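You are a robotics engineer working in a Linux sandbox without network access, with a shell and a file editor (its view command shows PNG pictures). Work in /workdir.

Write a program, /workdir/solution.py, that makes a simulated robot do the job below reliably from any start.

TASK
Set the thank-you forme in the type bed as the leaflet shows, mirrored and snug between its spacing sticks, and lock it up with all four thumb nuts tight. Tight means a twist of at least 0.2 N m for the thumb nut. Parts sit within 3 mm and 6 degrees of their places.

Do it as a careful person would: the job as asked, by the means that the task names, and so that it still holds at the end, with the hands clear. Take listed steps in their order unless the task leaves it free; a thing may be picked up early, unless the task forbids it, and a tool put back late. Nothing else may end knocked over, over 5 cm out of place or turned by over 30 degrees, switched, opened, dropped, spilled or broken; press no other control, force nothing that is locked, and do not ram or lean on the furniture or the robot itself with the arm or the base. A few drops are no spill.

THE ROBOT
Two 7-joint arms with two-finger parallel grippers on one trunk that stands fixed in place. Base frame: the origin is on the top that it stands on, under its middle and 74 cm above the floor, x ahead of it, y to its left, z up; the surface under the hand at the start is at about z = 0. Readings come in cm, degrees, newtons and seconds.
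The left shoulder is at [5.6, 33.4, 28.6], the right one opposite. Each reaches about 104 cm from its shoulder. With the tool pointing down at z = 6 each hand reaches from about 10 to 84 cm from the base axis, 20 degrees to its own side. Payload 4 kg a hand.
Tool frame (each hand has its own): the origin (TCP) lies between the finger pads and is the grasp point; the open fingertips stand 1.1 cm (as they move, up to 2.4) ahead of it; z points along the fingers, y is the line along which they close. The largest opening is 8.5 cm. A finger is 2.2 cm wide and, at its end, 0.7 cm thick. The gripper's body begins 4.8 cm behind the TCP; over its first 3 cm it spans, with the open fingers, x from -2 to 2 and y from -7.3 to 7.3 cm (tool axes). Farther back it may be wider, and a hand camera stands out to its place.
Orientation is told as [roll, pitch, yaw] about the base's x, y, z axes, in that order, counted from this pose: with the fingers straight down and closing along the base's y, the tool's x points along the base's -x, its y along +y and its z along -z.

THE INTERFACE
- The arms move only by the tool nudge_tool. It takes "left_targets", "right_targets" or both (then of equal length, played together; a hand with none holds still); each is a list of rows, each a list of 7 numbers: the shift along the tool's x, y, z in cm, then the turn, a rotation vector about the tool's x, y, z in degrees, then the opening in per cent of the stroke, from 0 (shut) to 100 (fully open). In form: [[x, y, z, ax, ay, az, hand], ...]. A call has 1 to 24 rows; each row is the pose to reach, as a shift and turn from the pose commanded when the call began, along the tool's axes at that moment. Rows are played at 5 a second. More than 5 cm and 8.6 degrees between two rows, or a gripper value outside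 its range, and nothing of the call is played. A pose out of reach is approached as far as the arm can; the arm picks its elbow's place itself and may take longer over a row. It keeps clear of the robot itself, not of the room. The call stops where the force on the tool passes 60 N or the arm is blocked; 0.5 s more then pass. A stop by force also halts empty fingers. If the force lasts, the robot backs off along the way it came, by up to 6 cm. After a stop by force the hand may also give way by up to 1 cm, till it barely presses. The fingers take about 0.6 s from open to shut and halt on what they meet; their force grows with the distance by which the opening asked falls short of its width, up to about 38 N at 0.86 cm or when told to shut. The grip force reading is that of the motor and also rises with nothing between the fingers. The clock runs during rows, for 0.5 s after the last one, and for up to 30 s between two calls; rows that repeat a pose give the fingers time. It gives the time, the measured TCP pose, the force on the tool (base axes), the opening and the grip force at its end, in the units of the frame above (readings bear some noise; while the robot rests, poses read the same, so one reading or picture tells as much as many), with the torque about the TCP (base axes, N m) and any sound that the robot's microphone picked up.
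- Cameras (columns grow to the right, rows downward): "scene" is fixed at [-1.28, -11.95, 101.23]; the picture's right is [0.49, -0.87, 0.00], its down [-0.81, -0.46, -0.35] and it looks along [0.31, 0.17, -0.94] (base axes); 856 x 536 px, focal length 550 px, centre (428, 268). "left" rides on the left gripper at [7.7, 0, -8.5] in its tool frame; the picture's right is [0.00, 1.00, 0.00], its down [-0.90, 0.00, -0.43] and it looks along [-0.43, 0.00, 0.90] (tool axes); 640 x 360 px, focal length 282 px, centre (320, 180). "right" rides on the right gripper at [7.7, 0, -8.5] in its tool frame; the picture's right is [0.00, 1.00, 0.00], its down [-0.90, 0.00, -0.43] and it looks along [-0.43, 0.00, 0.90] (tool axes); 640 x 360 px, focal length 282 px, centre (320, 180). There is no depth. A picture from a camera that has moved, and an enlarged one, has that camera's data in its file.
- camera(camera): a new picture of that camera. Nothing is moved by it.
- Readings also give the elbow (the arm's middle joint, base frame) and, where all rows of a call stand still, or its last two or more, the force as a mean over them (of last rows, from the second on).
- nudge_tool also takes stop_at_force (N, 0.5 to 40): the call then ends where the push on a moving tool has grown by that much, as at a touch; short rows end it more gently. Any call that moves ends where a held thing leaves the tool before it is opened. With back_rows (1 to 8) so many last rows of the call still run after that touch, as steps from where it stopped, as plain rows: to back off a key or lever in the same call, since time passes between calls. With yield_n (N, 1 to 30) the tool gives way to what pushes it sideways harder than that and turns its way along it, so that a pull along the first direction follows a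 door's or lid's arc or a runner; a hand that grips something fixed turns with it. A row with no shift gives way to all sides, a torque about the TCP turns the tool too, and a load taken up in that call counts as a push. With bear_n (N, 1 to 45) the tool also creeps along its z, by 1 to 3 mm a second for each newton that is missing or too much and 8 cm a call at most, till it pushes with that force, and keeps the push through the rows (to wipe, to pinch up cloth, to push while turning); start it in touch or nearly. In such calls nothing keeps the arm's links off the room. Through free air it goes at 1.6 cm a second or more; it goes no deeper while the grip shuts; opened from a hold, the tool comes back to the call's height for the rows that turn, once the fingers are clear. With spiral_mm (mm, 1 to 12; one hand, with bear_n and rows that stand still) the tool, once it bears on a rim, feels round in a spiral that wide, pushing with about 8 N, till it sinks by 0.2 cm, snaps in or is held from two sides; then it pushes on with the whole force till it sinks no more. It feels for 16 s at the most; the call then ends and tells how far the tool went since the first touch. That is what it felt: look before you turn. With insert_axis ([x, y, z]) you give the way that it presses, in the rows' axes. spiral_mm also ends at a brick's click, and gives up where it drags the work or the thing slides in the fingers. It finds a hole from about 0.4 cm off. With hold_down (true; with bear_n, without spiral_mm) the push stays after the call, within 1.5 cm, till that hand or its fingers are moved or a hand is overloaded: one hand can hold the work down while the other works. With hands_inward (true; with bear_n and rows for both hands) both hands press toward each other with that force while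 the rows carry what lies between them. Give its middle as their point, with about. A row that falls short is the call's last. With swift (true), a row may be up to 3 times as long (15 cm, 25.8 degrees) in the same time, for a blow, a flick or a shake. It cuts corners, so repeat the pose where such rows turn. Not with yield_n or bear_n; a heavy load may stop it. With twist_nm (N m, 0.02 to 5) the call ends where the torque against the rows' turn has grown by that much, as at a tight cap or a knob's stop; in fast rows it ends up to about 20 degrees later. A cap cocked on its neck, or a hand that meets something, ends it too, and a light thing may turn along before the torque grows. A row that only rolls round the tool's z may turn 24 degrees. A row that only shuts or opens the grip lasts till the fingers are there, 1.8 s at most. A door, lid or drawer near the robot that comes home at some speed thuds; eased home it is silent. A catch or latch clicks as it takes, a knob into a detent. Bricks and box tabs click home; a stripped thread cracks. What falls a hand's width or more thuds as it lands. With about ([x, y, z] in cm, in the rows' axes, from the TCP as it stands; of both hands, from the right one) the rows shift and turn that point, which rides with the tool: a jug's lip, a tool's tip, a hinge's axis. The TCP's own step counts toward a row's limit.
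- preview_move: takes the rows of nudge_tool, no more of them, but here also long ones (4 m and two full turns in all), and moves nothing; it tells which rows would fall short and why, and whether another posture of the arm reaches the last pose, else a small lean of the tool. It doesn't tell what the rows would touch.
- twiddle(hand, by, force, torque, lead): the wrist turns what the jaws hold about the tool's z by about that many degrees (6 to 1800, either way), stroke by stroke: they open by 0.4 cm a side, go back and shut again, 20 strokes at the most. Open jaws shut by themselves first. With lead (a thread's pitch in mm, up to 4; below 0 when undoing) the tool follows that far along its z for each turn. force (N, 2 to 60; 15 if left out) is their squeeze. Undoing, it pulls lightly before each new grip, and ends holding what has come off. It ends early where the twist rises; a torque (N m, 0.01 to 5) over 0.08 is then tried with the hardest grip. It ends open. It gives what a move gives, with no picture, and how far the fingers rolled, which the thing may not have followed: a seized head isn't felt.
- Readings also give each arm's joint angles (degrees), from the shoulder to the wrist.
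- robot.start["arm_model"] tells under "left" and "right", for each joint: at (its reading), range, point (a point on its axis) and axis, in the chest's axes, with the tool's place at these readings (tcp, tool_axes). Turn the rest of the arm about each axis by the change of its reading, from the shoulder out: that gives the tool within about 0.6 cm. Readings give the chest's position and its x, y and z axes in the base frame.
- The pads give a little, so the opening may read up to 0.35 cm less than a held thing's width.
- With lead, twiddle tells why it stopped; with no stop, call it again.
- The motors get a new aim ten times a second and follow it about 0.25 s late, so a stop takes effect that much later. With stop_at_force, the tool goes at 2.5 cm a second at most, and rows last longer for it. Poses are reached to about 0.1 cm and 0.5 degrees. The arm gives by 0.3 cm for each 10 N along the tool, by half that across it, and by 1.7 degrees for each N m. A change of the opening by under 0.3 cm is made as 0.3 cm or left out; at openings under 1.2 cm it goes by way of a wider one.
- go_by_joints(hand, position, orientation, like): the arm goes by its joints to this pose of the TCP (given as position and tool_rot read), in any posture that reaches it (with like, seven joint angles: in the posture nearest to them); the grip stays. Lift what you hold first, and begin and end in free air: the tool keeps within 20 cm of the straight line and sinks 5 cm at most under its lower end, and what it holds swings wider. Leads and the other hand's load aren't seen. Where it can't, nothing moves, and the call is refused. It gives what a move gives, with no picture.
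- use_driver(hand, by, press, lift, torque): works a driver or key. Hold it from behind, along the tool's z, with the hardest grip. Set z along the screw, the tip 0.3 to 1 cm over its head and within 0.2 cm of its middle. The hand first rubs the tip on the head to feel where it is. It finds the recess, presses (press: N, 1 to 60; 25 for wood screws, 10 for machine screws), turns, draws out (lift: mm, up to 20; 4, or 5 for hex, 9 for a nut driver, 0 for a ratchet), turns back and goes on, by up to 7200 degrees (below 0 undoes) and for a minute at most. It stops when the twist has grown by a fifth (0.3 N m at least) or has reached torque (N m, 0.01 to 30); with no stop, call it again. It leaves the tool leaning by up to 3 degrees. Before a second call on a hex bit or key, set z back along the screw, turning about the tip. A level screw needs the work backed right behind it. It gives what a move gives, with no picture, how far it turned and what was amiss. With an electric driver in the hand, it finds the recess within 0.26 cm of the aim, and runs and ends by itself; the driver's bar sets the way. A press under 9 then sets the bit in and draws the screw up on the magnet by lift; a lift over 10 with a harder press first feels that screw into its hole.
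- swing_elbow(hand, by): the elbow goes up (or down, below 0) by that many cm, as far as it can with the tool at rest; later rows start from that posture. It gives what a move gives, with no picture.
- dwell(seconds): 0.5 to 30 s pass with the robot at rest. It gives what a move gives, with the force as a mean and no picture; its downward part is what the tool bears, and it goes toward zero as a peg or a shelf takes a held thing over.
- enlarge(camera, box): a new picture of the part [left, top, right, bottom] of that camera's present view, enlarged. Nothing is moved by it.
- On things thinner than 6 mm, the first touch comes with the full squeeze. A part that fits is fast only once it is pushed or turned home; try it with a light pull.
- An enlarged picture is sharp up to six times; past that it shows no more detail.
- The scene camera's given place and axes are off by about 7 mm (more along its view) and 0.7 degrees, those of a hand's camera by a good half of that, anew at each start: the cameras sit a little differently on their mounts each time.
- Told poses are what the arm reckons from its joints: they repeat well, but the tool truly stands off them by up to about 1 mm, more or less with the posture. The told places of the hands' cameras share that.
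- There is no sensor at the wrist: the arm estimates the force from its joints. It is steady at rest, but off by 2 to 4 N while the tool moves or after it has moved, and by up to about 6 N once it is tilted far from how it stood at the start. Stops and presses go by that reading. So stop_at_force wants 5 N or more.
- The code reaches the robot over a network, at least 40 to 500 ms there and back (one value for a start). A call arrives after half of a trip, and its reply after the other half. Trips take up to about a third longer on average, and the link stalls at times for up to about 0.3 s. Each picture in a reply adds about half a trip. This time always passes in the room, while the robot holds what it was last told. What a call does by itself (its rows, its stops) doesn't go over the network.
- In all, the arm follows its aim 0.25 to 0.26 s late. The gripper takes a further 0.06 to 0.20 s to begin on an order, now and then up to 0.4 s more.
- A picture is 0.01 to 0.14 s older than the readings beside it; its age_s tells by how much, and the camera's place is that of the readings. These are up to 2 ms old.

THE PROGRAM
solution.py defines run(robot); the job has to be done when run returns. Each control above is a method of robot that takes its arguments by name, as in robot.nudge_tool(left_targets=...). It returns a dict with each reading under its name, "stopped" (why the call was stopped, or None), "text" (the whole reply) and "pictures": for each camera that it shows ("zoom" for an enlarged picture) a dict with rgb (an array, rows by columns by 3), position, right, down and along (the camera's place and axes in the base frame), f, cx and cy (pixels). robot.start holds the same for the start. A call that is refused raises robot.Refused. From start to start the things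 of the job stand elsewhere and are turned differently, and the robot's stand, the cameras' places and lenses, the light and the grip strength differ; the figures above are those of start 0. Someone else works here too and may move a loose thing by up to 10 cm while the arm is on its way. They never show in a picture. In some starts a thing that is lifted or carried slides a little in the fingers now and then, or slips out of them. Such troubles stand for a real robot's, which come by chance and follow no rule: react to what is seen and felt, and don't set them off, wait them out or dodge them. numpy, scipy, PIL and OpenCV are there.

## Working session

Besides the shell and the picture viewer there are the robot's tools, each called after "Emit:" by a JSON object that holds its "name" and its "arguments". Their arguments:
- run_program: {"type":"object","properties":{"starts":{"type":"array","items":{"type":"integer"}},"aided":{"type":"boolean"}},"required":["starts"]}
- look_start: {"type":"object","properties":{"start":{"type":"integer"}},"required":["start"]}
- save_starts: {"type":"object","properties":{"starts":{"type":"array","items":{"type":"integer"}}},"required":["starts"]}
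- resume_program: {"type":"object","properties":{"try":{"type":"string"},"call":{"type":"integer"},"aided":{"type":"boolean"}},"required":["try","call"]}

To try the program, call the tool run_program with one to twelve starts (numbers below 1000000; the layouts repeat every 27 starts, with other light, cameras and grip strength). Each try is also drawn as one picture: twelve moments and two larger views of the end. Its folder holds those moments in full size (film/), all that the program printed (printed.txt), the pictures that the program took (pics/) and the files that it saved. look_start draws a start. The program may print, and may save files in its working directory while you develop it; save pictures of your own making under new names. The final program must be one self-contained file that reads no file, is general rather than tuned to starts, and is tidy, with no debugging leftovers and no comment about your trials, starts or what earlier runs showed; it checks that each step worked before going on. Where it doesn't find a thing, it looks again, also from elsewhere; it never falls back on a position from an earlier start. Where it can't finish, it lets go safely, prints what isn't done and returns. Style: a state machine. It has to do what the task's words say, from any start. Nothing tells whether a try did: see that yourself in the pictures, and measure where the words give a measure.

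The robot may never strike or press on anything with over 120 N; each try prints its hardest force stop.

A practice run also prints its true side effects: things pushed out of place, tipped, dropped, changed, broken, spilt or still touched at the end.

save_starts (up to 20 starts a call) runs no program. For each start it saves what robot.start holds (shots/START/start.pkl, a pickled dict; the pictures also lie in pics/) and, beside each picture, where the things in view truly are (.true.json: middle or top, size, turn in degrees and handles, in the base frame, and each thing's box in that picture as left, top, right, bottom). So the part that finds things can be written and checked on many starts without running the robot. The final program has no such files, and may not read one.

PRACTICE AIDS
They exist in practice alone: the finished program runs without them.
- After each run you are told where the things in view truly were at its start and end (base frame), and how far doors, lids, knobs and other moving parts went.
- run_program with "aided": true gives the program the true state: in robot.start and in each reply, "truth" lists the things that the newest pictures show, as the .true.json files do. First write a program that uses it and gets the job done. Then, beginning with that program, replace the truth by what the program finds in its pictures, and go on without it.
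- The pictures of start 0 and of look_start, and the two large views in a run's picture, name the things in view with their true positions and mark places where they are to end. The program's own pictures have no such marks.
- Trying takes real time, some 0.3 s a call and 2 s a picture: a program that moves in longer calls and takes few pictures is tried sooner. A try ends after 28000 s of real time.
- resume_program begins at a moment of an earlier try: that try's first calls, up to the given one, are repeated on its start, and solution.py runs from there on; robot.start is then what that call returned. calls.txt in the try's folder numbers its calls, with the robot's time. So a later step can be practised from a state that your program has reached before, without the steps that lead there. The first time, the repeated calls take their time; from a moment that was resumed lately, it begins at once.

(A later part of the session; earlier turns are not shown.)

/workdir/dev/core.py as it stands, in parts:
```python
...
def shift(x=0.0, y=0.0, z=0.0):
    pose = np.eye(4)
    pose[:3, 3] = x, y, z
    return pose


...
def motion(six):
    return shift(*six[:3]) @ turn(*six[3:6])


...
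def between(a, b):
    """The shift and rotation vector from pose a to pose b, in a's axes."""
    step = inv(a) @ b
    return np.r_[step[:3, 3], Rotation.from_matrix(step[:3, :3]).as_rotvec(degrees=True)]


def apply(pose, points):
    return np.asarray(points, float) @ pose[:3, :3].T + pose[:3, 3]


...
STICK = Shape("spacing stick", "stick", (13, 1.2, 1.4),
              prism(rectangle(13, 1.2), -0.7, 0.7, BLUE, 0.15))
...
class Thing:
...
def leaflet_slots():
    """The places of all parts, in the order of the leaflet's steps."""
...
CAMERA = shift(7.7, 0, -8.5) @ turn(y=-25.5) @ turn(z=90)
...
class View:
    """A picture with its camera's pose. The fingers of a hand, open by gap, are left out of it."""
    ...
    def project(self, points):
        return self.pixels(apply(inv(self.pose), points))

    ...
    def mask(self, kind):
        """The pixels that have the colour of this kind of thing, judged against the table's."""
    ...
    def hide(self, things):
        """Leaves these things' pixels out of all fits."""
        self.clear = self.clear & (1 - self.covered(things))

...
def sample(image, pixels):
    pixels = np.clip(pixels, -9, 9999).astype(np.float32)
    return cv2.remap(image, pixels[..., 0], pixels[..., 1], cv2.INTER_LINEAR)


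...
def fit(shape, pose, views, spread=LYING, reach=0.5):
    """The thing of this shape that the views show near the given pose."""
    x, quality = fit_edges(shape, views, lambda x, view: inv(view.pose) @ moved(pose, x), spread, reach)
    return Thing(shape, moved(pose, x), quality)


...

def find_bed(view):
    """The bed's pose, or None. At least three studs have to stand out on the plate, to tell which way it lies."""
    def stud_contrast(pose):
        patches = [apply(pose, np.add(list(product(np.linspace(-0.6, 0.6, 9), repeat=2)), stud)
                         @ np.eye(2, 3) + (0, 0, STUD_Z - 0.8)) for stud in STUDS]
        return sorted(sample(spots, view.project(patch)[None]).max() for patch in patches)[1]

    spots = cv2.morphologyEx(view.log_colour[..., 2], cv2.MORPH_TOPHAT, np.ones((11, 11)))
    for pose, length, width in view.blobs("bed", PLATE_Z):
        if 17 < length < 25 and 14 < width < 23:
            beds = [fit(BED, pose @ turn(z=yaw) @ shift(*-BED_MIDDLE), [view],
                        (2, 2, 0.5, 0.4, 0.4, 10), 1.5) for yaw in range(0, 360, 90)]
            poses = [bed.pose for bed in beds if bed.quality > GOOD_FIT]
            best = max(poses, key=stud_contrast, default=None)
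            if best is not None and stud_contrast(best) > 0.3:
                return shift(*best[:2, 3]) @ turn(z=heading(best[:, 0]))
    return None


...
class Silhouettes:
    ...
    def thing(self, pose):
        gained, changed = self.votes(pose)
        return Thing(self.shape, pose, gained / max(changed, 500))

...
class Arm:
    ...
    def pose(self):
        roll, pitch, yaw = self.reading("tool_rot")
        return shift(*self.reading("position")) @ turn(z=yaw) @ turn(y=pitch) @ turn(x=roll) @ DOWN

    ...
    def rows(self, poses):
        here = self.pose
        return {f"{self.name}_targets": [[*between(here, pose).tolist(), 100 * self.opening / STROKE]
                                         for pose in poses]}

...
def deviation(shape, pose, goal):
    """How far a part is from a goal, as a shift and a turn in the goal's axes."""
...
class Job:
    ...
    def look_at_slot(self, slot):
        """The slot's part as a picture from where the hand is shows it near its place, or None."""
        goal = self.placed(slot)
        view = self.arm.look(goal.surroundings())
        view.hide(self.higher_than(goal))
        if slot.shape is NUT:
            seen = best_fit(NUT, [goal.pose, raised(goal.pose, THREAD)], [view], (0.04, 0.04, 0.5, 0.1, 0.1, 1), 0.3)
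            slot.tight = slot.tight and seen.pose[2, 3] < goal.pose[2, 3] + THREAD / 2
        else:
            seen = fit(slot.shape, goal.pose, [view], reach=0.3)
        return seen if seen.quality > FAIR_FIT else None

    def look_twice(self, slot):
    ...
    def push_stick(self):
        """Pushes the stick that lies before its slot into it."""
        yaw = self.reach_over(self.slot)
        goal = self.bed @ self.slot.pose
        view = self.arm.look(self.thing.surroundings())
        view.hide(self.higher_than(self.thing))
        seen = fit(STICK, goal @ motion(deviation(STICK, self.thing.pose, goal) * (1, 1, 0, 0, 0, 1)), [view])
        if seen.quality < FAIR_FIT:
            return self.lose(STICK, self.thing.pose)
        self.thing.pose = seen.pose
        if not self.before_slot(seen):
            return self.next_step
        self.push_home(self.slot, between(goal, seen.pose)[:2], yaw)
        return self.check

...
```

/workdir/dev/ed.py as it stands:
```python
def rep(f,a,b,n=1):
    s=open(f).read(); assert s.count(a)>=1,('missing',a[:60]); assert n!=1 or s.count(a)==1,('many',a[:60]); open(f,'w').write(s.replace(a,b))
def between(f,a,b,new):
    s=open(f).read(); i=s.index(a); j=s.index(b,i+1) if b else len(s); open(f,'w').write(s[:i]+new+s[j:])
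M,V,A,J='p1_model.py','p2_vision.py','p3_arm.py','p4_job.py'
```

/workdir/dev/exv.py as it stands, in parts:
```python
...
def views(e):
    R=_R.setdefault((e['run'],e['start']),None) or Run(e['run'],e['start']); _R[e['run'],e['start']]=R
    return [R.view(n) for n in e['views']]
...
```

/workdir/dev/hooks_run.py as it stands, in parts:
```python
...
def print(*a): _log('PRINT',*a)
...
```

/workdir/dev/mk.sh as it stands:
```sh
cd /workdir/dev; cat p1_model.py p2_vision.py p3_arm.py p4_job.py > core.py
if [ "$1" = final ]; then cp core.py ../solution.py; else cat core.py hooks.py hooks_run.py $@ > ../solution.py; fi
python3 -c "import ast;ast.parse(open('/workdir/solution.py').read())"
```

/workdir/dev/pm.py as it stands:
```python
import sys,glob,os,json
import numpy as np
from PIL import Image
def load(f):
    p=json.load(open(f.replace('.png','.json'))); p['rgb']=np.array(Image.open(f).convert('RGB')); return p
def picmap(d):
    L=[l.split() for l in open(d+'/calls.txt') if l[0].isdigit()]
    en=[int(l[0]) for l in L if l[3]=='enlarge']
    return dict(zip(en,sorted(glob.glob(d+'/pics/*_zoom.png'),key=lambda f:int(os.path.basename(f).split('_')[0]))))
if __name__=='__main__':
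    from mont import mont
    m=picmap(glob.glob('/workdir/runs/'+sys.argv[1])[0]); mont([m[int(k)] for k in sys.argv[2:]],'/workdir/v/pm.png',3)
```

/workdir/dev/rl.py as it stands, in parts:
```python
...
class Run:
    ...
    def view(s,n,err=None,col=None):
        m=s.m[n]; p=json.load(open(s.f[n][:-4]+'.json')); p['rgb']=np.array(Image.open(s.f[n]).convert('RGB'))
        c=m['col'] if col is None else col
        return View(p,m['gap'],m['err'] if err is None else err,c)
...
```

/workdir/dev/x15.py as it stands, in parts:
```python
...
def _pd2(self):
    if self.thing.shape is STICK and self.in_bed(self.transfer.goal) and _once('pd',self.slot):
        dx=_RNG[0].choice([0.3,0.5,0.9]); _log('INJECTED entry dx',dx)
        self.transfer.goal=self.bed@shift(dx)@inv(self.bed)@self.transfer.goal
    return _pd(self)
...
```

Emit:
{"name": "run_program", "arguments": {"starts": [273,1,5,9,13,16,20,24], "aided": true}}

```text
start 273: the program ran to its end; ended at 1123 s after 572 calls; force stops 0; side effects: none; picture: runs/053_start273/film.png
truly, at the start (base frame, cm): spacing stick middle [11.9, 19.3, 0.7], turned -136.0 degrees; letter t type middle [59.7, 49.7, 1.7], turned -161.0 degrees; letter h type middle [73.3, 46.9, 1.7], turned 19.0 degrees; letter a type middle [51.7, 54.4, 1.7], turned -158.0 degrees; letter n type middle [63.1, 58.3, 1.7], turned -161.0 degrees; letter k type middle [56.2, 41.2, 1.7], turned 17.0 degrees; spacing stick middle [15.7, 17.3, 0.7], turned -124.0 degrees; heart ornament middle [71.0, 53.6, 1.7], turned -165.0 degrees; letter y type middle [67.6, 45.0, 1.7], turned -161.0 degrees; letter o type middle [57.4, 56.3, 1.7], turned -159.0 degrees; letter u type middle [54.0, 47.8, 1.7], turned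 19.0 degrees; heart ornament middle [68.8, 60.2, 1.7], turned 23.0 degrees; spacing stick middle [27.7, 13.3, 0.7], turned -117.0 degrees; lock bar middle [21.1, 39.7, 0.7], turned -24.0 degrees; lock bar middle [18.2, -10.4, 0.7], turned -17.0 degrees; thumb nut middle [5.4, 19.2, 0.8], turned -135.0 degrees
truly, at the end (base frame, cm): spacing stick middle [38.7, 29.0, 1.7], turned 45.0 degrees; letter t type middle [39.8, 20.4, 2.2], turned -135.0 degrees; letter h type middle [41.6, 22.2, 2.2], turned -135.0 degrees; letter a type middle [43.6, 24.1, 2.2], turned -135.0 degrees; letter n type middle [45.4, 25.9, 2.2], turned -135.0 degrees; letter k type middle [47.3, 27.8, 2.2], turned -135.0 degrees; spacing stick middle [42.0, 25.8, 1.7], turned -135.0 degrees; heart ornament middle [36.5, 23.6, 2.2], turned -135.0 degrees; letter y type middle [38.3, 25.4, 2.2], turned -135.0 degrees; letter o type middle [40.2, 27.2, 2.2], turned -135.0 degrees; letter u type middle [42.2, 29.2, 2.2], turned -135.0 degrees; heart ornament middle [44.1, 31.2, 2.2], turned -135.0 degrees; spacing stick middle [45.2, 22.5, 1.7], turned -135.0 degrees; lock bar middle [48.4, 32.2, 1.7], turned 135.0 degrees; lock bar middle [36.4, 31.3, 1.7], turned -135.0 degrees; thumb nut middle [5.4, 19.2, 0.8], turned -135.0 degrees

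start 1: the program ran to its end; ended at 1289 s after 739 calls; force stops 0; side effects: none; picture: runs/053_start1/film.png
truly, at the start (base frame, cm): spacing stick middle [13.9, 10.9, 0.7], turned -136.0 degrees; letter t type middle [54.1, 36.9, 1.7], turned -145.0 degrees; letter h type middle [68.0, 38.0, 1.7], turned 35.0 degrees; letter a type middle [45.2, 39.2, 1.7], turned -142.0 degrees; letter n type middle [55.1, 46.0, 1.7], turned -145.0 degrees; letter k type middle [53.2, 27.7, 1.7], turned 33.0 degrees; spacing stick middle [15.3, 8.0, 0.7], turned -135.0 degrees; heart ornament middle [64.0, 43.7, 1.7], turned -149.0 degrees; letter y type middle [63.1, 34.6, 1.7], turned -145.0 degrees; letter o type middle [50.1, 42.6, 1.7], turned -143.0 degrees; letter u type middle [49.2, 33.4, 1.7], turned 35.0 degrees; heart ornament middle [60.0, 49.5, 1.7], turned 39.0 degrees; spacing stick middle [28.0, -3.5, 0.7], turned 62.0 degrees; lock bar middle [21.6, 27.9, 0.7], turned 100.0 degrees; lock bar middle [8.7, 20.3, 0.7], turned -142.0 degrees; thumb nut middle [2.3, 8.3, 0.8], turned -172.0 degrees
truly, at the end (base frame, cm): spacing stick middle [35.2, 18.4, 1.7], turned -135.0 degrees; letter t type middle [36.3, 9.8, 2.2], turned -135.0 degrees; letter h type middle [38.1, 11.6, 2.2], turned -135.0 degrees; letter a type middle [40.0, 13.5, 2.2], turned -135.0 degrees; letter n type middle [41.9, 15.3, 2.2], turned -135.0 degrees; letter k type middle [43.7, 17.2, 2.2], turned -135.0 degrees; spacing stick middle [38.4, 15.2, 1.7], turned -135.0 degrees; heart ornament middle [33.0, 13.0, 2.2], turned -135.0 degrees; letter y type middle [34.8, 14.8, 2.2], turned -135.0 degrees; letter o type middle [36.7, 16.7, 2.2], turned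 -135.0 degrees; letter u type middle [38.7, 18.7, 2.2], turned -135.0 degrees; heart ornament middle [40.6, 20.6, 2.2], turned -135.0 degrees; spacing stick middle [41.7, 11.9, 1.7], turned 45.0 degrees; lock bar middle [44.8, 21.6, 1.7], turned 135.0 degrees; lock bar middle [32.9, 20.7, 1.7], turned -135.0 degrees; thumb nut middle [2.3, 8.3, 0.8], turned -172.0 degrees

start 5: the program ran to its end; ended at 1366 s after 713 calls; force stops 0; side effects: none; picture: runs/053_start5/film.png
truly, at the start (base frame, cm): spacing stick middle [21.4, 20.7, 0.7], turned -121.0 degrees; letter t type middle [58.6, 51.2, 1.7], turned -155.0 degrees; letter h type middle [72.5, 49.9, 1.7], turned 25.0 degrees; letter a type middle [50.3, 55.0, 1.7], turned -152.0 degrees; letter n type middle [61.1, 60.1, 1.7], turned -155.0 degrees; letter k type middle [56.2, 42.3, 1.7], turned 23.0 degrees; spacing stick middle [21.3, 14.2, 0.7], turned -135.0 degrees; heart ornament middle [69.5, 56.2, 1.7], turned -159.0 degrees; letter y type middle [67.0, 47.4, 1.7], turned -155.0 degrees; letter o type middle [55.7, 57.5, 1.7], turned -153.0 degrees; letter u type middle [53.2, 48.7, 1.7], turned 25.0 degrees; heart ornament middle [66.6, 62.6, 1.7], turned 29.0 degrees; spacing stick middle [26.8, 12.1, 0.7], turned -136.0 degrees; lock bar middle [29.2, 32.0, 0.7], turned -129.0 degrees; lock bar middle [19.0, -14.9, 0.7], turned 147.0 degrees; thumb nut middle [27.1, 5.4, 0.8], turned -124.0 degrees
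truly, at the end (base frame, cm): spacing stick middle [45.5, 22.2, 1.7], turned -135.0 degrees; letter t type middle [43.3, 16.8, 2.2], turned -135.0 degrees; letter h type middle [45.2, 18.6, 2.2], turned -135.0 degrees; letter a type middle [47.1, 20.6, 2.2], turned -135.0 degrees; letter n type middle [48.9, 22.4, 2.2], turned -135.0 degrees; letter k type middle [50.8, 24.3, 2.2], turned -135.0 degrees; spacing stick middle [42.3, 25.5, 1.7], turned -135.0 degrees; heart ornament middle [40.1, 20.1, 2.2], turned -135.0 degrees; letter y type middle [41.9, 21.9, 2.2], turned -135.0 degrees; letter o type middle [43.8, 23.7, 2.2], turned -135.0 degrees; letter u type middle [45.8, 25.7, 2.2], turned -135.0 degrees; heart ornament middle [47.7, 27.7, 2.2], turned -135.0 degrees; spacing stick middle [48.8, 19.0, 1.7], turned 45.0 degrees; lock bar middle [51.9, 28.6, 1.7], turned 135.0 degrees; lock bar middle [40.0, 27.8, 1.7], turned -135.0 degrees; thumb nut middle [27.1, 5.4, 0.8], turned -124.0 degrees

start 9: the program ran to its end; ended at 1316 s after 763 calls; force stops 0; side effects: none; picture: runs/053_start9/film.png
truly, at the start (base frame, cm): spacing stick middle [28.5, 30.0, 0.7], turned -160.0 degrees; letter t type middle [67.6, 41.5, 1.7], turned -136.0 degrees; letter h type middle [81.1, 44.9, 1.7], turned 44.0 degrees; letter a type middle [58.4, 42.3, 1.7], turned -133.0 degrees; letter n type middle [67.0, 50.7, 1.7], turned -136.0 degrees; letter k type middle [68.2, 32.3, 1.7], turned 42.0 degrees; spacing stick middle [30.3, 21.0, 0.7], turned -134.0 degrees; heart ornament middle [76.2, 49.9, 1.7], turned -140.0 degrees; letter y type middle [76.8, 40.7, 1.7], turned -136.0 degrees; letter o type middle [62.7, 46.5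, 1.7], turned -134.0 degrees; letter u type middle [63.3, 37.3, 1.7], turned 44.0 degrees; heart ornament middle [71.3, 54.9, 1.7], turned 48.0 degrees; spacing stick middle [29.5, 12.2, 0.7], turned -156.0 degrees; lock bar middle [44.9, 8.8, 0.7], turned 152.0 degrees; lock bar middle [41.5, -0.7, 0.7], turned -52.0 degrees; thumb nut middle [17.8, 7.0, 0.8], turned 155.0 degrees
truly, at the end (base frame, cm): spacing stick middle [49.3, 25.5, 1.7], turned -135.0 degrees; letter t type middle [50.4, 16.8, 2.2], turned -135.0 degrees; letter h type middle [52.2, 18.6, 2.2], turned -135.0 degrees; letter a type middle [54.2, 20.6, 2.2], turned -135.0 degrees; letter n type middle [56.0, 22.4, 2.2], turned -135.0 degrees; letter k type middle [57.9, 24.2, 2.2], turned -135.0 degrees; spacing stick middle [55.8, 19.0, 1.7], turned -135.0 degrees; heart ornament middle [47.1, 20.0, 2.2], turned -135.0 degrees; letter y type middle [48.9, 21.8, 2.2], turned -135.0 degrees; letter o type middle [50.8, 23.7, 2.2], turned -135.0 degrees; letter u type middle [52.8, 25.7, 2.2], turned -135.0 degrees; heart ornament middle [54.7, 27.6, 2.2], turned -135.0 degrees; spacing stick middle [52.6, 22.2, 1.7], turned -135.0 degrees; lock bar middle [59.0, 28.7, 1.7], turned 135.0 degrees; lock bar middle [47.0, 27.8, 1.7], turned -135.0 degrees; thumb nut middle [17.8, 7.0, 0.8], turned 155.0 degrees

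start 13: the program ran to its end; ended at 1624 s after 840 calls; force stops 0; side effects: none; picture: runs/053_start13/film.png
truly, at the start (base frame, cm): spacing stick middle [17.0, -26.7, 0.7], turned -110.0 degrees; letter t type middle [28.9, 23.5, 1.7], turned -89.0 degrees; letter h type middle [35.6, 35.6, 1.7], turned 91.0 degrees; letter a type middle [22.1, 17.3, 1.7], turned -86.0 degrees; letter n type middle [21.8, 29.3, 1.7], turned -89.0 degrees; letter k type middle [36.0, 17.6, 1.7], turned 89.0 degrees; spacing stick middle [25.3, -20.9, 0.7], turned -86.0 degrees; heart ornament middle [28.6, 35.5, 1.7], turned -93.0 degrees; letter y type middle [35.8, 29.6, 1.7], turned -89.0 degrees; letter o type middle [21.9, 23.3, 1.7], turned -87.0 degrees; letter u type middle [29.0, 17.5, 1.7], turned 91.0 degrees; heart ornament middle [21.6, 35.3, 1.7], turned 95.0 degrees; spacing stick middle [31.3, -19.2, 0.7], turned -73.0 degrees; lock bar middle [39.7, -18.8, 0.7], turned -106.0 degrees; lock bar middle [16.5, -7.7, 0.7], turned -123.0 degrees; thumb nut middle [17.6, -38.8, 0.8], turned -58.0 degrees
truly, at the end (base frame, cm): spacing stick middle [31.8, -2.1, 1.7], turned -90.0 degrees; letter t type middle [38.8, -7.4, 2.2], turned -90.0 degrees; letter h type middle [38.7, -4.9, 2.2], turned -90.0 degrees; letter a type middle [38.7, -2.1, 2.2], turned -90.0 degrees; letter n type middle [38.7, 0.5, 2.2], turned -90.0 degrees; letter k type middle [38.7, 3.0, 2.2], turned -90.0 degrees; spacing stick middle [36.4, -2.1, 1.7], turned -90.0 degrees; heart ornament middle [34.1, -7.5, 2.2], turned -90.0 degrees; letter y type middle [34.1, -5.0, 2.2], turned -90.0 degrees; letter o type middle [34.1, -2.3, 2.2], turned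 -90.0 degrees; letter u type middle [34.1, 0.5, 2.2], turned -90.0 degrees; heart ornament middle [34.1, 3.2, 2.2], turned -90.0 degrees; spacing stick middle [41.0, -2.1, 1.7], turned -90.0 degrees; lock bar middle [28.6, -2.1, 1.7], turned -90.0 degrees; lock bar middle [36.3, 7.0, 1.7], turned -180.0 degrees; thumb nut middle [17.6, -38.8, 0.8], turned -58.0 degrees

start 16: the program ran to its end; ended at 1413 s after 798 calls; force stops 0; side effects: none; picture: runs/053_start16/film.png
truly, at the start (base frame, cm): spacing stick middle [25.4, -13.7, 0.7], turned -73.0 degrees; letter t type middle [37.3, 30.0, 1.7], turned -93.0 degrees; letter h type middle [44.9, 41.6, 1.7], turned 87.0 degrees; letter a type middle [30.1, 24.3, 1.7], turned -90.0 degrees; letter n type middle [30.6, 36.3, 1.7], turned -93.0 degrees; letter k type middle [44.0, 23.6, 1.7], turned 85.0 degrees; spacing stick middle [30.9, -13.3, 0.7], turned -91.0 degrees; heart ornament middle [37.9, 41.9, 1.7], turned -97.0 degrees; letter y type middle [44.6, 35.6, 1.7], turned -93.0 degrees; letter o type middle [30.3, 30.3, 1.7], turned -91.0 degrees; letter u type middle [37.1, 24.0, 1.7], turned 87.0 degrees; heart ornament middle [30.9, 42.3, 1.7], turned 91.0 degrees; spacing stick middle [34.3, -16.6, 0.7], turned -95.0 degrees; lock bar middle [20.6, 1.1, 0.7], turned -166.0 degrees; lock bar middle [44.2, -15.7, 0.7], turned 23.0 degrees; thumb nut middle [18.8, -28.2, 0.8], turned -60.0 degrees
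truly, at the end (base frame, cm): spacing stick middle [36.8, 2.9, 1.7], turned -90.0 degrees; letter t type middle [43.8, -2.5, 2.2], turned -90.0 degrees; letter h type middle [43.8, 0.1, 2.2], turned -90.0 degrees; letter a type middle [43.8, 2.9, 2.2], turned -90.0 degrees; letter n type middle [43.8, 5.5, 2.2], turned -90.0 degrees; letter k type middle [43.8, 8.0, 2.2], turned -90.0 degrees; spacing stick middle [46.1, 2.9, 1.7], turned -90.0 degrees; heart ornament middle [39.1, -2.5, 2.2], turned -90.0 degrees; letter y type middle [39.1, 0.0, 2.2], turned -90.0 degrees; letter o type middle [39.2, 2.8, 2.2], turned -90.0 degrees; letter u type middle [39.1, 5.6, 2.2], turned -90.0 degrees; heart ornament middle [39.1, 8.3, 2.2], turned -90.0 degrees; spacing stick middle [41.5, 2.9, 1.7], turned -90.0 degrees; lock bar middle [41.4, 12.0, 1.7], turned -179.0 degrees; lock bar middle [33.6, 3.0, 1.7], turned -90.0 degrees; thumb nut middle [18.8, -28.2, 0.8], turned -60.0 degrees

start 20: the program ran to its end; ended at 1504 s after 829 calls; force stops 0; side effects: none; picture: runs/053_start20/film.png
truly, at the start (base frame, cm): spacing stick middle [16.1, -24.3, 0.7], turned -91.0 degrees; letter t type middle [29.6, 27.5, 1.7], turned -110.0 degrees; letter h type middle [40.4, 36.3, 1.7], turned 70.0 degrees; letter a type middle [20.9, 24.4, 1.7], turned -107.0 degrees; letter n type middle [25.1, 35.6, 1.7], turned -110.0 degrees; letter k type middle [34.1, 19.5, 1.7], turned 68.0 degrees; spacing stick middle [19.8, -9.6, 0.7], turned -79.0 degrees; heart ornament middle [33.8, 38.8, 1.7], turned -114.0 degrees; letter y type middle [38.3, 30.7, 1.7], turned -110.0 degrees; letter o type middle [23.0, 30.0, 1.7], turned -108.0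 degrees; letter u type middle [27.5, 21.9, 1.7], turned 70.0 degrees; heart ornament middle [27.2, 41.2, 1.7], turned 74.0 degrees; spacing stick middle [27.5, -25.0, 0.7], turned -112.0 degrees; lock bar middle [39.7, -22.3, 0.7], turned 166.0 degrees; lock bar middle [46.6, -46.3, 0.7], turned 136.0 degrees; thumb nut middle [8.8, -25.5, 0.8], turned -117.0 degrees
truly, at the end (base frame, cm): spacing stick middle [31.8, -2.1, 1.7], turned -90.0 degrees; letter t type middle [38.8, -7.4, 2.2], turned -90.0 degrees; letter h type middle [38.8, -4.8, 2.2], turned -90.0 degrees; letter a type middle [38.8, -2.1, 2.2], turned -90.0 degrees; letter n type middle [38.8, 0.5, 2.2], turned -90.0 degrees; letter k type middle [38.8, 3.1, 2.2], turned -90.0 degrees; spacing stick middle [41.1, -2.1, 1.7], turned -90.0 degrees; heart ornament middle [34.2, -7.5, 2.2], turned -90.0 degrees; letter y type middle [34.2, -5.0, 2.2], turned -90.0 degrees; letter o type middle [34.2, -2.3, 2.2], turned -90.0 degrees; letter u type middle [34.2, 0.5, 2.2], turned -90.0 degrees; heart ornament middle [34.2, 3.2, 2.2], turned -90.0 degrees; spacing stick middle [36.5, -2.1, 1.7], turned -90.0 degrees; lock bar middle [36.4, 7.0, 1.7], turned -180.0 degrees; lock bar middle [28.6, -2.0, 1.7], turned -90.0 degrees; thumb nut middle [8.8, -25.5, 0.8], turned -117.0 degrees

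start 24: the program ran to its end; ended at 1475 s after 832 calls; force stops 0; side effects: none; picture: runs/053_start24/film.png
truly, at the start (base frame, cm): spacing stick middle [20.6, 28.3, 0.7], turned -112.0 degrees; letter t type middle [62.0, 40.7, 1.7], turned -167.0 degrees; letter h type middle [75.3, 36.5, 1.7], turned 13.0 degrees; letter a type middle [54.6, 46.2, 1.7], turned -164.0 degrees; letter n type middle [66.4, 48.8, 1.7], turned -167.0 degrees; letter k type middle [57.7, 32.5, 1.7], turned 11.0 degrees; spacing stick middle [20.1, 9.0, 0.7], turned -125.0 degrees; heart ornament middle [73.8, 43.3, 1.7], turned -171.0 degrees; letter y type middle [69.4, 35.2, 1.7], turned -167.0 degrees; letter o type middle [60.5, 47.5, 1.7], turned -165.0 degrees; letter u type middle [56.2, 39.3, 1.7], turned 13.0 degrees; heart ornament middle [72.2, 50.1, 1.7], turned 17.0 degrees; spacing stick middle [25.5, 7.8, 0.7], turned -138.0 degrees; lock bar middle [19.7, -19.1, 0.7], turned 117.0 degrees; lock bar middle [35.3, -8.4, 0.7], turned 108.0 degrees; thumb nut middle [8.8, 5.8, 0.8], turned -139.0 degrees
truly, at the end (base frame, cm): spacing stick middle [42.0, 18.4, 1.7], turned -134.0 degrees; letter t type middle [43.3, 9.7, 2.2], turned -134.0 degrees; letter h type middle [45.0, 11.5, 2.2], turned -134.0 degrees; letter a type middle [47.0, 13.5, 2.2], turned -134.0 degrees; letter n type middle [48.8, 15.4, 2.2], turned -134.0 degrees; letter k type middle [50.6, 17.2, 2.2], turned -134.0 degrees; spacing stick middle [45.3, 15.2, 1.7], turned 46.0 degrees; heart ornament middle [39.9, 12.9, 2.2], turned -134.0 degrees; letter y type middle [41.7, 14.7, 2.2], turned -134.0 degrees; letter o type middle [43.6, 16.6, 2.2],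 turned -134.0 degrees; letter u type middle [45.5, 18.6, 2.2], turned -134.0 degrees; heart ornament middle [47.4, 20.6, 2.2], turned -134.0 degrees; spacing stick middle [48.6, 11.9, 1.7], turned -134.0 degrees; lock bar middle [39.7, 20.7, 1.7], turned -135.0 degrees; lock bar middle [51.6, 21.7, 1.7], turned 136.0 degrees; thumb nut middle [8.8, 5.8, 0.8], turned -139.0 degrees
```

```bash
cd /workdir/runs; for d in 053_*; do echo "== $d"; grep -E "INJECTED|PUSH|PRINT|STATE (search|drag|tamp)|examined|Traceback" $d/log.txt | sed -E 's/ real [0-9]+//; s/spacing stick/st/; s/INJECTED/INJ/; s/PRINT push_stick: injected//; s/array//' | cut -c1-110 | tr '\n' ';' | cut -c1-2600; echo; done
```

```text
== 053_start1
INJ entry dx 0.3;PUSH st 1 [0.67 2.1 ] [np.float64(2.65), np.float64(1.07)];INJ push skip2;INJ slide [0.56 0.  ];STATE search A in line 1 #200; examined ('A (40.42 13.75 2.16 y45.1 t0.0) q0.80 ~a type d(0.02 -0.15 -0.04) y0 tilt0', ([-0.,  0.,  1.]));INJ entry dx 0.5;PUSH st 2 [0.9  2.22] [np.float64(2.77), np.float64(1.45)];INJ push skip2;INJ slide [0.88 0.  ];STATE search U in line 2 #419; examined ('U (39.26 19.11 2.15 y45.1 t0.0) q0.92 ~u type d(0.06 -0.09 -0.05) y0 tilt0', ([-0.,  0.,  1.]));PRINT carry: the part has slipped out of the fingers;STATE search st 3 #497; examined ('st (32.35 19.74 2.31 y-134.3 t6.6) q0.90 ~spacing d(-0.05 0.04 -0.09) y180 tilt6', ([0.11, 0.04, 0;INJ entry dx 0.3;PUSH st 3 [0.68 2.01] [np.float64(2.56), np.float64(1.23)];INJ push skip2;PRINT carry: the part has slipped out of the fingers;STATE search side lock bar #558; examined ('lock bar (44.82 21.68 2.80 y-44.9 t7.7) q0.85 ~lock ba d(0.02 0.08 0.00) y0 tilt7', ([-0.  , -0.13;STATE search side lock bar #620; examined ('lock bar (44.85 21.63 2.84 y-44.9 t7.1) q0.86 ~lock ba d(0.05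 0.03 0.04) y0 tilt7', ([ 0.01, -0.12;STATE tamp side lock bar #645;PUSH st 1 [0.35 0.6 ] [np.float64(0.9)];PUSH st 2 [0.35 0.6 ] [np.float64(0.9)];PUSH st 3 [0.35 0.6 ] [np.float64(1.15), np.float64(0.9)];PRINT Not done: thumb nut 1, thumb nut 2, thumb nut 3, thumb nut 4.;

== 053_start13
INJ entry dx 0.9;PUSH st 1 [0.23 2.16] [np.float64(2.71), np.float64(0.78)];INJ push skip2;INJ slide [0.65 0.  ];STATE search T in line 1 #159; examined ('T (38.68 -6.89 2.16 y89.8 t0.0) q0.92 ~t type d(-0.02 0.01 -0.04) y-0 tilt0', ([ 0., -0.,  1.]));INJ slide [0.46 0.46];STATE search N in line 1 #276; examined ('N (38.25 0.76 2.16 y90.0 t0.0) q0.86 ~n type d(-0.05 -0.04 -0.04) y0 tilt0', ([0., 0., 1.]));INJ entry dx 0.5;PUSH st 2 [0.77 2.08] [np.float64(2.63), np.float64(1.32)];INJ push trouble;;STATE search st 2 #368; examined ('st (36.43 -1.46 1.73 y89.8 t4.9) q0.77 ~spacing d(-0.07 -0.06 0.03) y-0 tilt0', ([-0.01,  0.08,  1;PUSH st 2 [0.85 0.02] [np.float64(0.57), np.float64(1.4)];INJ entry dx 0.9;PUSH st 3 [1.25 2.06] [np.float64(2.61), np.float64(1.8)];INJ push skip2;STATE search side lock bar #585; examined ('lock bar (36.37 6.94 2.46 y0.0 t9.5) q0.77 ~lock ba d(-0.03 -0.06 -0.04) y0 tilt9', ([-0.1 , -0.13;STATE tamp side lock bar #613;PUSH st 1 [0.35 0.6 ] [np.float64(0.9)];PUSH st 2 [0.35 0.6 ] [np.float64(0.9)];PUSH st 3 [0.35 0.6 ] [np.float64(1.15), np.float64(0.9)];PRINT tamp: the fingers met something on their way down;STATE search side lock bar #675; examined ('lock bar (36.36 6.96 2.54 y-0.2 t8.0) q0.70 ~lock ba d(-0.04 -0.04 0.04) y-0 tilt7', ([-0.1 , -0.1;STATE tamp side lock bar #702;PUSH st 1 [0.35 0.6 ] [np.float64(0.9)];PUSH st 2 [0.35 0.6 ] [np.float64(0.9)];PUSH st 3 [0.35 0.6 ] [np.float64(1.15), np.float64(0.9)];PRINT tamp: the fingers met something on their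 way down;PUSH st 3 [ 0.11 -0.  ] [np.float64(0.55), np.float64(0.66)];PRINT push_stick: the fingers met something on their way down;STATE search st 3 #762; examined ('st (31.85 -0.95 1.72 y-90.1 t0.0) q0.73 ~spacing d(0.05 -0.05 0.02) y180 tilt0', ([ 0., -0.,  1.]);PUSH st 3 [1.46 0.01] [np.float64(0.56), np.float64(2.01)];PRINT Not done: thumb nut 1, thumb nut 2, thumb nut 3, thumb nut 4.;

== 053_start16
INJ entry dx 0.9;PUSH st 1 [0.42 2.12] [np.float64(2.67), np.float64(0.97)];INJ push skip1;PUSH st 1 [0.43 0.03] [np.float64(0.58), np.float64(0.98)];INJ slide [0.   0.63];STATE search N in line 1 #252; examined ('N (43.17 5.45 2.15 y90.1 t0.0) q0.79 ~n type d(-0.03 -0.05 -0.05) y0 tilt0', ([ 0., -0.,  1.]));INJ slide [0.68 0.  ];STATE search K in line 1 #319; examined ('K (43.74 8.56 2.16 y90.0 t0.0) q0.91 ~k type d(-0.06 -0.04 -0.04) y-0 tilt0', ([0., 0., 1.]));INJ entry dx 0.9;PUSH st 2 [1.26 2.08] [np.float64(2.63), np.float64(1.81)];INJ push trouble;;STATE search st 2 #382; examined ('st (41.47 4.07 1.65 y-89.8 t0.0) q0.63 ~spacing d(-0.03 -0.03 -0.05) y-180 tilt0', ([-0., -0.,  1.;PUSH st 2 [ 1.2  -0.01] [np.float64(0.55), np.float64(1.75)];INJ slide [0.   0.42];INJ slide [0.   0.55];STATE search O in line 2 #511; examined ('O (38.62 2.70 2.16 y-90.0 t0.0) q0.80 ~o type d(0.02 -0.00 -0.04) y-180 tilt0', ([-0.,  0.,  1.]));INJ slide [0.   0.81];STATE search U in line 2 #580; examined ('U (38.36 5.53 2.16 y90.3 t0.0) q0.79 ~u type d(-0.04 0.03 -0.04) y0 tilt0', ([-0., -0.,  1.]));INJ slide [0.38 0.38];INJ entry dx 0.5;PUSH st 3 [0.77 2.04] [np.float64(2.59), np.float64(1.32)];INJ push trouble;;STATE search st 3 #685; examined ('st (36.74 3.67 1.76 y89.9 t89.1) q0.73 ~spacing d(-0.16 -0.03 0.06) y-0 tilt0', ([-0.  ,  1.  ,  0;STATE drag st 3 #714;STATE search st 3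 #720; examined ('st (36.82 3.67 1.66 y89.9 t0.0) q0.64 ~spacing d(0.02 -0.03 -0.04) y-0 tilt0', ([0., 0., 1.]));PUSH st 3 [0.77 0.02] [np.float64(0.57), np.float64(1.32)];PRINT Not done: thumb nut 1, thumb nut 2, thumb nut 3, thumb nut 4.;

== 053_start20
INJ entry dx 0.9;PUSH st 1 [0.3  2.12] [np.float64(2.67), np.float64(0.85)];INJ push skip1;PUSH st 1 [0.3  0.05] [np.float64(0.6), np.float64(0.85)];INJ slide [0.48 0.48];STATE search H in line 1 #212; examined ('H (38.42 -4.53 2.16 y89.8 t0.0) q0.95 ~h type d(0.02 -0.03 -0.04) y-0 tilt0', ([-0., -0.,  1.]));STATE search A in line 1 #260; examined ('A (24.02 25.12 1.67 y70.2 t0.0) q0.88 ~a type d(0.12 0.02 -0.03) y-1 tilt0', ([ 0., -0.,  1.]));INJ slide [0.   0.67];STATE search N in line 1 #344; examined ('N (38.36 0.45 2.17 y90.2 t0.0) q0.76 ~n type d(0.06 -0.05 -0.03) y0 tilt0', ([-0.,  0.,  1.]));INJ entry dx 0.5;PUSH st 2 [0.79 2.09] [np.float64(2.64), np.float64(1.34)];INJ push skip2;INJ slide [0.77 0.  ];STATE search heart in line 2 #462; examined ('heart (34.08 -6.78 2.16 y89.5 t0.0) q0.93 ~heart o d(-0.02 0.02 -0.04) y-0 tilt0', ([0., 0., 1.]));INJ slide [0.   0.54];STATE search U in line 2 #584; examined ('U (33.81 0.54 2.17 y90.0 t0.0) q0.85 ~u type d(0.11 0.04 -0.03) y0 tilt0', ([-0.,  0.,  1.]));INJ slide [0.41 0.41];INJ entry dx 0.5;PUSH st 3 [0.97 2.17] [np.float64(2.72), np.float64(1.52)];INJ push skip2;STATE search side lock bar #726; examined ('lock bar (36.51 7.02 2.79 y-0.1 t7.0) q0.82 ~lock ba d(0.11 0.02 -0.01) y-0 tilt7', ([-0.03, -0.12;STATE tamp side lock bar #748;PUSH st 1 [0.35 0.6 ] [np.float64(0.9)];PUSH st 2 [0.35 0.6 ] [np.float64(0.9)];PUSH st 3 [0.35 0.6 ] [np.float64(1.15), np.float64(0.9)];PRINT Not done: thumb nut 1, thumb nut 2, thumb nut 3, thumb nut 4.;

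== 053_start24
STATE search st 1 #88; examined ('st (22.73 2.30 0.70 y-137.9 t0.0) q0.87 ~spacing d(0.03 -0.00 0.00) y-180 tilt0', ([-0.,  0.,  1.];INJ entry dx 0.3;PUSH st 1 [0.61 2.1 ] [np.float64(2.65), np.float64(1.16)];INJ push trouble;;STATE search st 1 #127; examined ('st (49.20 12.38 1.63 y-134.9 t0.0) q0.81 ~spacing d(0.00 0.08 -0.07) y-180 tilt0', ([0., 0., 1.]));PUSH st 1 [0.61 0.03] [np.float64(0.58), np.float64(1.16)];INJ entry dx 0.5;PUSH st 2 [0.81 2.16] [np.float64(2.71), np.float64(1.36)];INJ push skip1;INJ slide [0.8 0. ];STATE search heart in line 2 #329; examined ('heart (40.56 13.52 2.16 y45.1 t0.0) q0.77 ~heart o d(-0.04 0.02 -0.04) y0 tilt0', ([-0.,  0.,  1.];INJ slide [0.   0.68];STATE search heart in line 2 #468; examined ('heart (47.20 21.00 2.16 y45.3 t0.0) q0.63 ~heart o d(-0.00 -0.00 -0.04) y0 tilt0', ([-0.,  0.,  1.;INJ entry dx 0.9;PUSH st 3 [1.2  2.08] [np.float64(2.63), np.float64(1.75)];INJ push skip2;STATE search side lock bar #572; examined ('lock bar (51.95 21.60 2.74 y-45.0 t5.6) q0.79 ~lock ba d(0.05 0.00 -0.06) y0 tilt7', ([-0.01, -0.1;STATE tamp side lock bar #595;PUSH st 1 [0.35 0.6 ] [np.float64(0.9)];PUSH st 2 [0.35 0.6 ] [np.float64(0.9)];PUSH st 3 [0.35 0.6 ] [np.float64(1.15), np.float64(0.9)];PRINT tamp: the fingers met something on their way down;STATE search side lock bar #657; examined ('lock bar (51.91 21.64 2.38 y-44.9 t8.4) q0.81 ~lock ba d(0.01 0.04 -0.12) y0 tilt9', ([-0.09, -0.1;PRINT carry: the part has slipped out of the fingers;STATE search side lock bar #678; examined ('lock bar (51.66 21.73 2.39 y-44.1 t7.9) q0.75 ~lock ba d(-0.04 0.03 -0.01) y-0 tilt8', ([-0.1 , -0;STATE tamp st 3 #718;PUSH st 1 [0.35 0.6 ] [np.float64(0.9)];PUSH st 2 [0.35 0.6 ] [np.float64(0.9)];STATE search st 3 #736; examined ('st (42.36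 19.55 1.60 y-135.8 t0.0) q0.81 ~spacing d(-0.04 0.05 -0.10) y-180 tilt0', ([ 0., -0.,  1;PUSH st 3 [1.05 0.6 ] [np.float64(1.15), np.float64(1.6)];PRINT carry: the part has slipped out of the fingers;STATE search foot lock bar #802; examined ('lock bar (22.57 -16.90 0.59 y-53.6 t0.0) q0.95 ~lock ba d(0.07 -0.00 -0.11) y0 tilt0', ([0., 0., 1;PRINT Not done: thumb nut 1, thumb nut 2, thumb nut 3, thumb nut 4.;

== 053_start273
INJ entry dx 0.9;PUSH st 1 [0.6  2.11] [np.float64(2.66), np.float64(1.15)];INJ push skip2;PUSH st 1 [0.38 0.05] [np.float64(0.6), np.float64(0.93)];INJ entry dx 0.3;PUSH st 2 [0.49 2.05] [np.float64(2.6), np.float64(1.04)];INJ push skip2;PUSH st 2 [0.51 0.01] [np.float64(0.56), np.float64(1.06)];INJ slide [0.45 0.45];INJ entry dx 0.9;PUSH st 3 [1.18 2.13] [np.float64(2.68), np.float64(1.73)];INJ push trouble;;STATE search st 3 #478; examined ('st (39.58 29.81 1.73 y-135.1 t0.0) q0.76 ~spacing d(-0.02 -0.09 0.03) y-0 tilt0', ([-0.,  0.,  1.];PUSH st 3 [ 1.14 -0.01] [np.float64(0.55), np.float64(1.69)];PRINT Not done: thumb nut 1, thumb nut 2, thumb nut 3, thumb nut 4.;

== 053_start5
INJ entry dx 0.5;PUSH st 1 [0.36 2.06] [np.float64(2.61), np.float64(0.91)];INJ push trouble;;STATE search st 1 #124; examined ('st (49.03 19.23 1.65 y45.0 t0.0) q0.81 ~spacing d(0.03 0.03 -0.05) y180 tilt0', ([-0., -0.,  1.]));PUSH st 1 [0.36 0.07] [np.float64(0.62), np.float64(0.91)];INJ slide [0.   0.68];STATE search A in line 1 #227; examined ('A (46.70 20.99 2.15 y44.5 t0.0) q0.81 ~a type d(-0.00 -0.01 -0.05) y-1 tilt0', ([-0., -0.,  1.]));INJ entry dx 0.3;PUSH st 2 [0.55 2.14] [np.float64(2.69), np.float64(1.1)];INJ push skip2;INJ slide [0.   0.79];STATE search U in line 2 #445; examined ('U (45.20 26.26 2.16 y45.0 t0.0) q0.87 ~u type d(0.00 -0.04 -0.04) y0 tilt0',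 ([-0.,  0.,  1.]));INJ entry dx 0.9;PUSH st 3 [1.14 2.08] [np.float64(2.63), np.float64(1.69)];INJ push trouble;;STATE search st 3 #537; examined ('st (43.11 26.31 1.64 y-135.0 t0.0) q0.81 ~spacing d(0.01 0.01 -0.06) y180 tilt0', ([-0., -0.,  1.];PUSH st 3 [ 1.18 -0.  ] [np.float64(0.55), np.float64(1.73)];STATE search side lock bar #610; examined ('lock bar (51.97 28.64 2.78 y-45.0 t7.0) q0.84 ~lock ba d(0.07 -0.06 -0.02) y-0 tilt7', ([-0.02, -0;STATE tamp side lock bar #633;PUSH st 1 [0.35 0.6 ] [np.float64(0.9)];PUSH st 2 [0.35 0.6 ] [np.float64(0.9)];PUSH st 3 [0.35 0.6 ] [np.float64(1.15), np.float64(0.9)];PRINT Not done: thumb nut 1, thumb nut 2, thumb nut 3, thumb nut 4.;

== 053_start9
INJ entry dx 0.5;PUSH st 1 [0.81 2.14] [np.float64(2.69), np.float64(1.06)];INJ push skip1;PUSH st 1 [0.85 0.04] [np.float64(0.59), np.float64(1.1)];INJ slide [0.29 0.29];STATE search A in line 1 #189; examined ('A (61.17 41.31 1.66 y47.3 t0.0) q0.85 ~a type d(-0.13 0.01 -0.04) y-1 tilt0', ([-0.,  0.,  1.]));INJ slide [0.53 0.53];STATE search N in line 1 #267; examined ('N (55.94 23.06 2.14 y44.8 t0.0) q0.76 ~n type d(-0.06 0.06 -0.06) y-0 tilt0', ([-0.,  0.,  1.]));INJ entry dx 0.3;PUSH st 2 [0.58 2.1 ] [np.float64(2.65), np.float64(1.13)];INJ push skip1;INJ slide [0.66 0.  ];STATE search heart in line 2 #386; examined ('heart (47.46 20.45 2.14 y45.0 t0.0) q0.78 ~heart o d(-0.04 0.05 -0.06) y-0 tilt0', ([-0.,  0.,  1.;INJ slide [0.52 0.52];STATE search Y in line 2 #452; examined ('Y (48.88 22.49 2.14 y44.5 t0.0) q0.82 ~y type d(-0.02 -0.01 -0.06) y-0 tilt0', ([-0.,  0.,  1.]));INJ slide [0.35 0.35];INJ entry dx 0.5;PUSH st 3 [0.85 2.15] [np.float64(2.7), np.float64(1.4)];INJ push trouble;;STATE search st 3 #603; examined ('st (49.85 26.06 1.73 y44.9 t0.0) q0.78 ~spacing d(-0.05 -0.04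 0.03) y-0 tilt0', ([-0., -0.,  1.]));PUSH st 3 [0.85 0.01] [np.float64(0.56), np.float64(1.4)];STATE search side lock bar #662; examined ('lock bar (58.89 28.75 2.85 y-45.1 t8.2) q0.85 ~lock ba d(-0.01 0.05 0.05) y-0 tilt8', ([ 0.07, -0.;STATE tamp side lock bar #684;PUSH st 1 [0.35 0.6 ] [np.float64(0.9)];PUSH st 2 [0.35 0.6 ] [np.float64(0.9)];PUSH st 3 [0.35 0.6 ] [np.float64(1.15), np.float64(0.9)];PRINT Not done: thumb nut 1, thumb nut 2, thumb nut 3, thumb nut 4.;
```

```bash
cd /workdir/dev; python3 - <<'E'
from ed import *
rep(V,"def find_bed(view):",'''def fit_stick(pose, view, reach):
    """The stick near a pose. Its long edges fit wherever it lies along them, so its far end is found by colour."""
    step, (end, _, top) = 0.1, STICK.size / 2
    beyond = [[(end + x, 0, z) for x in np.arange(step, 2.5, step)] for z in (-top, top)]
    overhang = step * sample(view.mask("stick"), view.project(apply(pose, beyond))).sum(axis=1).min()
    return fit(STICK, pose @ shift(overhang), [view], reach=reach)


def find_bed(view):''')
rep(J,'''        else:
            seen = fit(slot.shape, goal.pose, [view], reach=0.3)
''','''        elif slot.shape is STICK:
            seen = fit_stick(goal.pose, view, 0.3)
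        else:
            seen = fit(slot.shape, goal.pose, [view], reach=0.3)
''')
rep(J,"seen = fit(STICK, goal @ motion(deviation(STICK, self.thing.pose, goal) * (1, 1, 0, 0, 0, 1)), [view])","seen = fit_stick(goal @ motion(deviation(STICK, self.thing.pose, goal) * (1, 1, 0, 0, 0, 1)), view, 0.5)")
E
sh mk.sh x15.py; cat > k54.py <<'E'
from core import *
import core,glob,pickle,re,sys,os
from pm import load,picmap
S=leaflet_slots(); rows=[]
for d in sum((sorted(glob.glob('/workdir/runs/%s*'%p)) for p in sys.argv[1:]),[]):
    if not os.path.exists(d+'/views.pkl') or not os.path.exists(d+'/pics'): continue
    VV={v['n']:v for v in pickle.load(open(d+'/views.pkl','rb'))}; m=picmap(d); k=None
    for l in open(d+'/log.txt'):
        if l.startswith('STATE'): k={'1':0,'2':6,'3':12}[l.split()[4]] if l.startswith('STATE check spacing') else 12 if l.startswith('STATE inspect side') else None; st=l.split()[1]
        q=re.match(r'\s+#(\d+) look',l)
        if q: n=int(q[1])
        if k is not None and 'fit look_at_slot spacing' in l and n in VV and n in m:
            v=VV[n]; view=View(load(m[n]),v['gap'],v['err'],v['col']); g=v['bed']@S[k].pose
            if norm(view.pose[:3,3]-(v['tool']@CAMERA)[:3,3])>2: continue
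            view.hide([Thing(s.shape,v['bed']@s.pose) for s in S[:k] if s.shape.glyph])
            a=fit(STICK,g,[view],reach=.3); o=[]; f=core.fit; core.fit=lambda s,p,*x,**y:(o.append(between(g,p)[0]),f(s,p,*x,**y))[1]; b=fit_stick(g,view,.3); core.fit=f
            T=[apply(inv(g),u['centre']) for u in v['truth'] or [] if 'stick' in u['name']]; t=min(T,key=norm)[0] if T else np.nan
            r=(t,between(g,a.pose)[0],o[0],between(g,b.pose)[0],a.quality,b.quality); rows.append(r)
            if max(abs(r[1]),r[2]-.05,abs(r[3]),np.nan_to_num(t))>.2: print(d[14:],st,k,n,np.round(r,2))
R=np.array(rows); print(len(R),np.unique(R[:,2].round(1),return_counts=True))
E
python3 k54.py 053 | cut -c1-100; python3 k54.py 02 03 04 | tail -40
```

```text
053_start1 check 0 122 [0.69 0.22 0.6  0.62 0.87 0.95]
053_start1 check 0 125 [0.62 0.51 0.5  0.66 0.72 0.78]
053_start1 check 6 315 [1.01 0.08 0.9  0.99 0.8  0.96]
053_start1 check 12 535 [0.72 0.13 0.6  0.7  0.84 0.96]
053_start1 inspect 12 548 [ 0.69 -0.    0.2   0.1   0.82  0.81]
053_start1 inspect 12 598 [ 0.66 -0.   -0.   -0.    0.65  0.65]
053_start13 check 0 132 [0.25 0.13 0.1  0.13 0.94 0.94]
053_start13 check 12 553 [1.31 0.15 1.2  1.25 0.79 0.95]
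053_start13 inspect 12 566 [1.33 0.   1.2  1.27 0.65 0.72]
053_start13 inspect 12 656 [ 1.32 -0.    1.2   1.27  0.65  0.71]
053_start13 inspect 12 746 [1.35 0.24 1.   1.29 0.73 0.81]
053_start13 inspect 12 749 [1.35 0.28 1.1  1.26 0.86 0.99]
053_start16 check 0 126 [0.46 0.32 0.4  0.43 0.85 0.92]
053_start16 check 0 129 [0.4  0.44 0.4  0.44 0.93 0.93]
053_start20 check 0 139 [0.29 0.28 0.3  0.28 0.96 0.96]
053_start20 check 0 142 [0.28 0.28 0.2  0.28 0.84 0.84]
053_start20 check 6 432 [0.59 0.69 0.4  0.79 0.92 0.91]
053_start20 check 6 435 [0.6  0.19 0.   0.19 0.91 0.91]
053_start20 check 12 690 [0.97 0.2  0.9  0.95 0.81 0.96]
053_start20 inspect 12 703 [0.97 0.32 0.8  0.94 0.65 0.75]
053_start20 inspect 12 706 [0.98 0.   0.8  0.95 0.82 0.99]
053_start24 check 6 302 [0.78 0.18 0.8  0.81 0.83 0.97]
053_start24 check 12 539 [1.21 0.19 1.1  1.25 0.8  0.95]
053_start24 inspect 12 552 [ 1.22 -0.    1.1   1.23  0.63  0.71]
053_start24 inspect 12 638 [1.19 0.   1.1  1.21 0.62 0.72]
053_start24 inspect 12 715 [1.02 0.   0.   0.   0.01 0.01]
053_start24 inspect 12 718 [1.07 0.58 0.9  0.88 0.53 0.52]
053_start273 check 0 116 [0.49 0.63 0.3  0.63 0.96 0.96]
053_start273 check 0 119 [0.52 0.55 0.3  0.55 0.71 0.79]
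053_start273 check 6 294 [0.63 0.24 0.5  0.51 0.86 0.9 ]
053_start273 check 6 297 [0.58 0.53 0.4  0.53 0.98 0.98]
053_start5 check 6 342 [0.54 0.27 0.5  0.54 0.82 0.96]
053_start5 check 6 345 [ 0.52 -0.    0.5   0.57  0.82  0.99]
053_start9 check 0 102 [0.9  0.29 0.8  0.82 0.85 0.95]
053_start9 check 0 105 [0.94 0.33 0.8  0.9  0.78 0.88]
053_start9 check 6 356 [0.63 0.23 0.6  0.59 0.84 0.93]
053_start9 check 6 359 [0.65 0.   0.6  0.66 0.83 0.99]
62 (array([0. , 0.1, 0.2, 0.3, 0.4, 0.5, 0.6, 0.8, 0.9, 1. , 1.1, 1.2]), array([28,  1,  2,  3,  4, Traceback (most recent call last):
  File "/workdir/dev/k54.py", line 7, in <module>
    VV={v['n']:v for v in pickle.load(open(d+'/views.pkl','rb'))}; m=picmap(d); k=None
                                                                     ~~~~~~^^^
  File "/workdir/dev/pm.py", line 7, in picmap
    L=[l.split() for l in open(d+'/calls.txt') if l[0].isdigit()]
                          ~~~~^^^^^^^^^^^^^^^^
FileNotFoundError: [Errno 2] No such file or directory: '/workdir/runs/049_start239/calls.txt'
```

```bash
cd /workdir/dev; python3 - <<'E'
from ed import *
between(V,"    step, (end, _, top) = 0.1","def find_bed(view):",'''    lengths, (end, _, top) = np.arange(0.1, 2.5, 0.1), STICK.size / 2
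    beyond = apply(pose, [[(end + length, 0.25, z) for length in lengths] for z in (-top, top)])
    overhang = (lengths * sample(view.mask("stick"), view.project(beyond))).max(axis=1).min()
    return fit(STICK, pose @ shift(overhang), [view], reach=reach)


''')
rep('k54.py',"or not os.path.exists(d+'/pics')","or not os.path.exists(d+'/calls.txt')")
E
sh mk.sh x15.py; python3 k54.py 053 | awk -F'[][]' '{split($2,a," "); d=a[1]-a[4]; if (d>0.15||d<-0.15) print}' | cut -c1-100; python3 k54.py 01 02 03 04 | tail -40
```

```text
053_start20 check 6 432 [0.59 0.69 0.4  0.79 0.92 0.91]
053_start24 inspect 12 718 [1.07 0.58 0.9  0.88 0.53 0.52]
62 (array([-0. ,  0.1,  0.2,  0.3,  0.4,  0.5,  0.6,  0.7,  0.8,  0.9,  1.1,Traceback (most recent call last):
  File "/workdir/dev/k54.py", line 20, in <module>
    R=np.array(rows); print(len(R),np.unique(R[:,2].round(1),return_counts=True))
                                             ~^^^^^
IndexError: too many indices for array: array is 1-dimensional, but 2 were indexed
```

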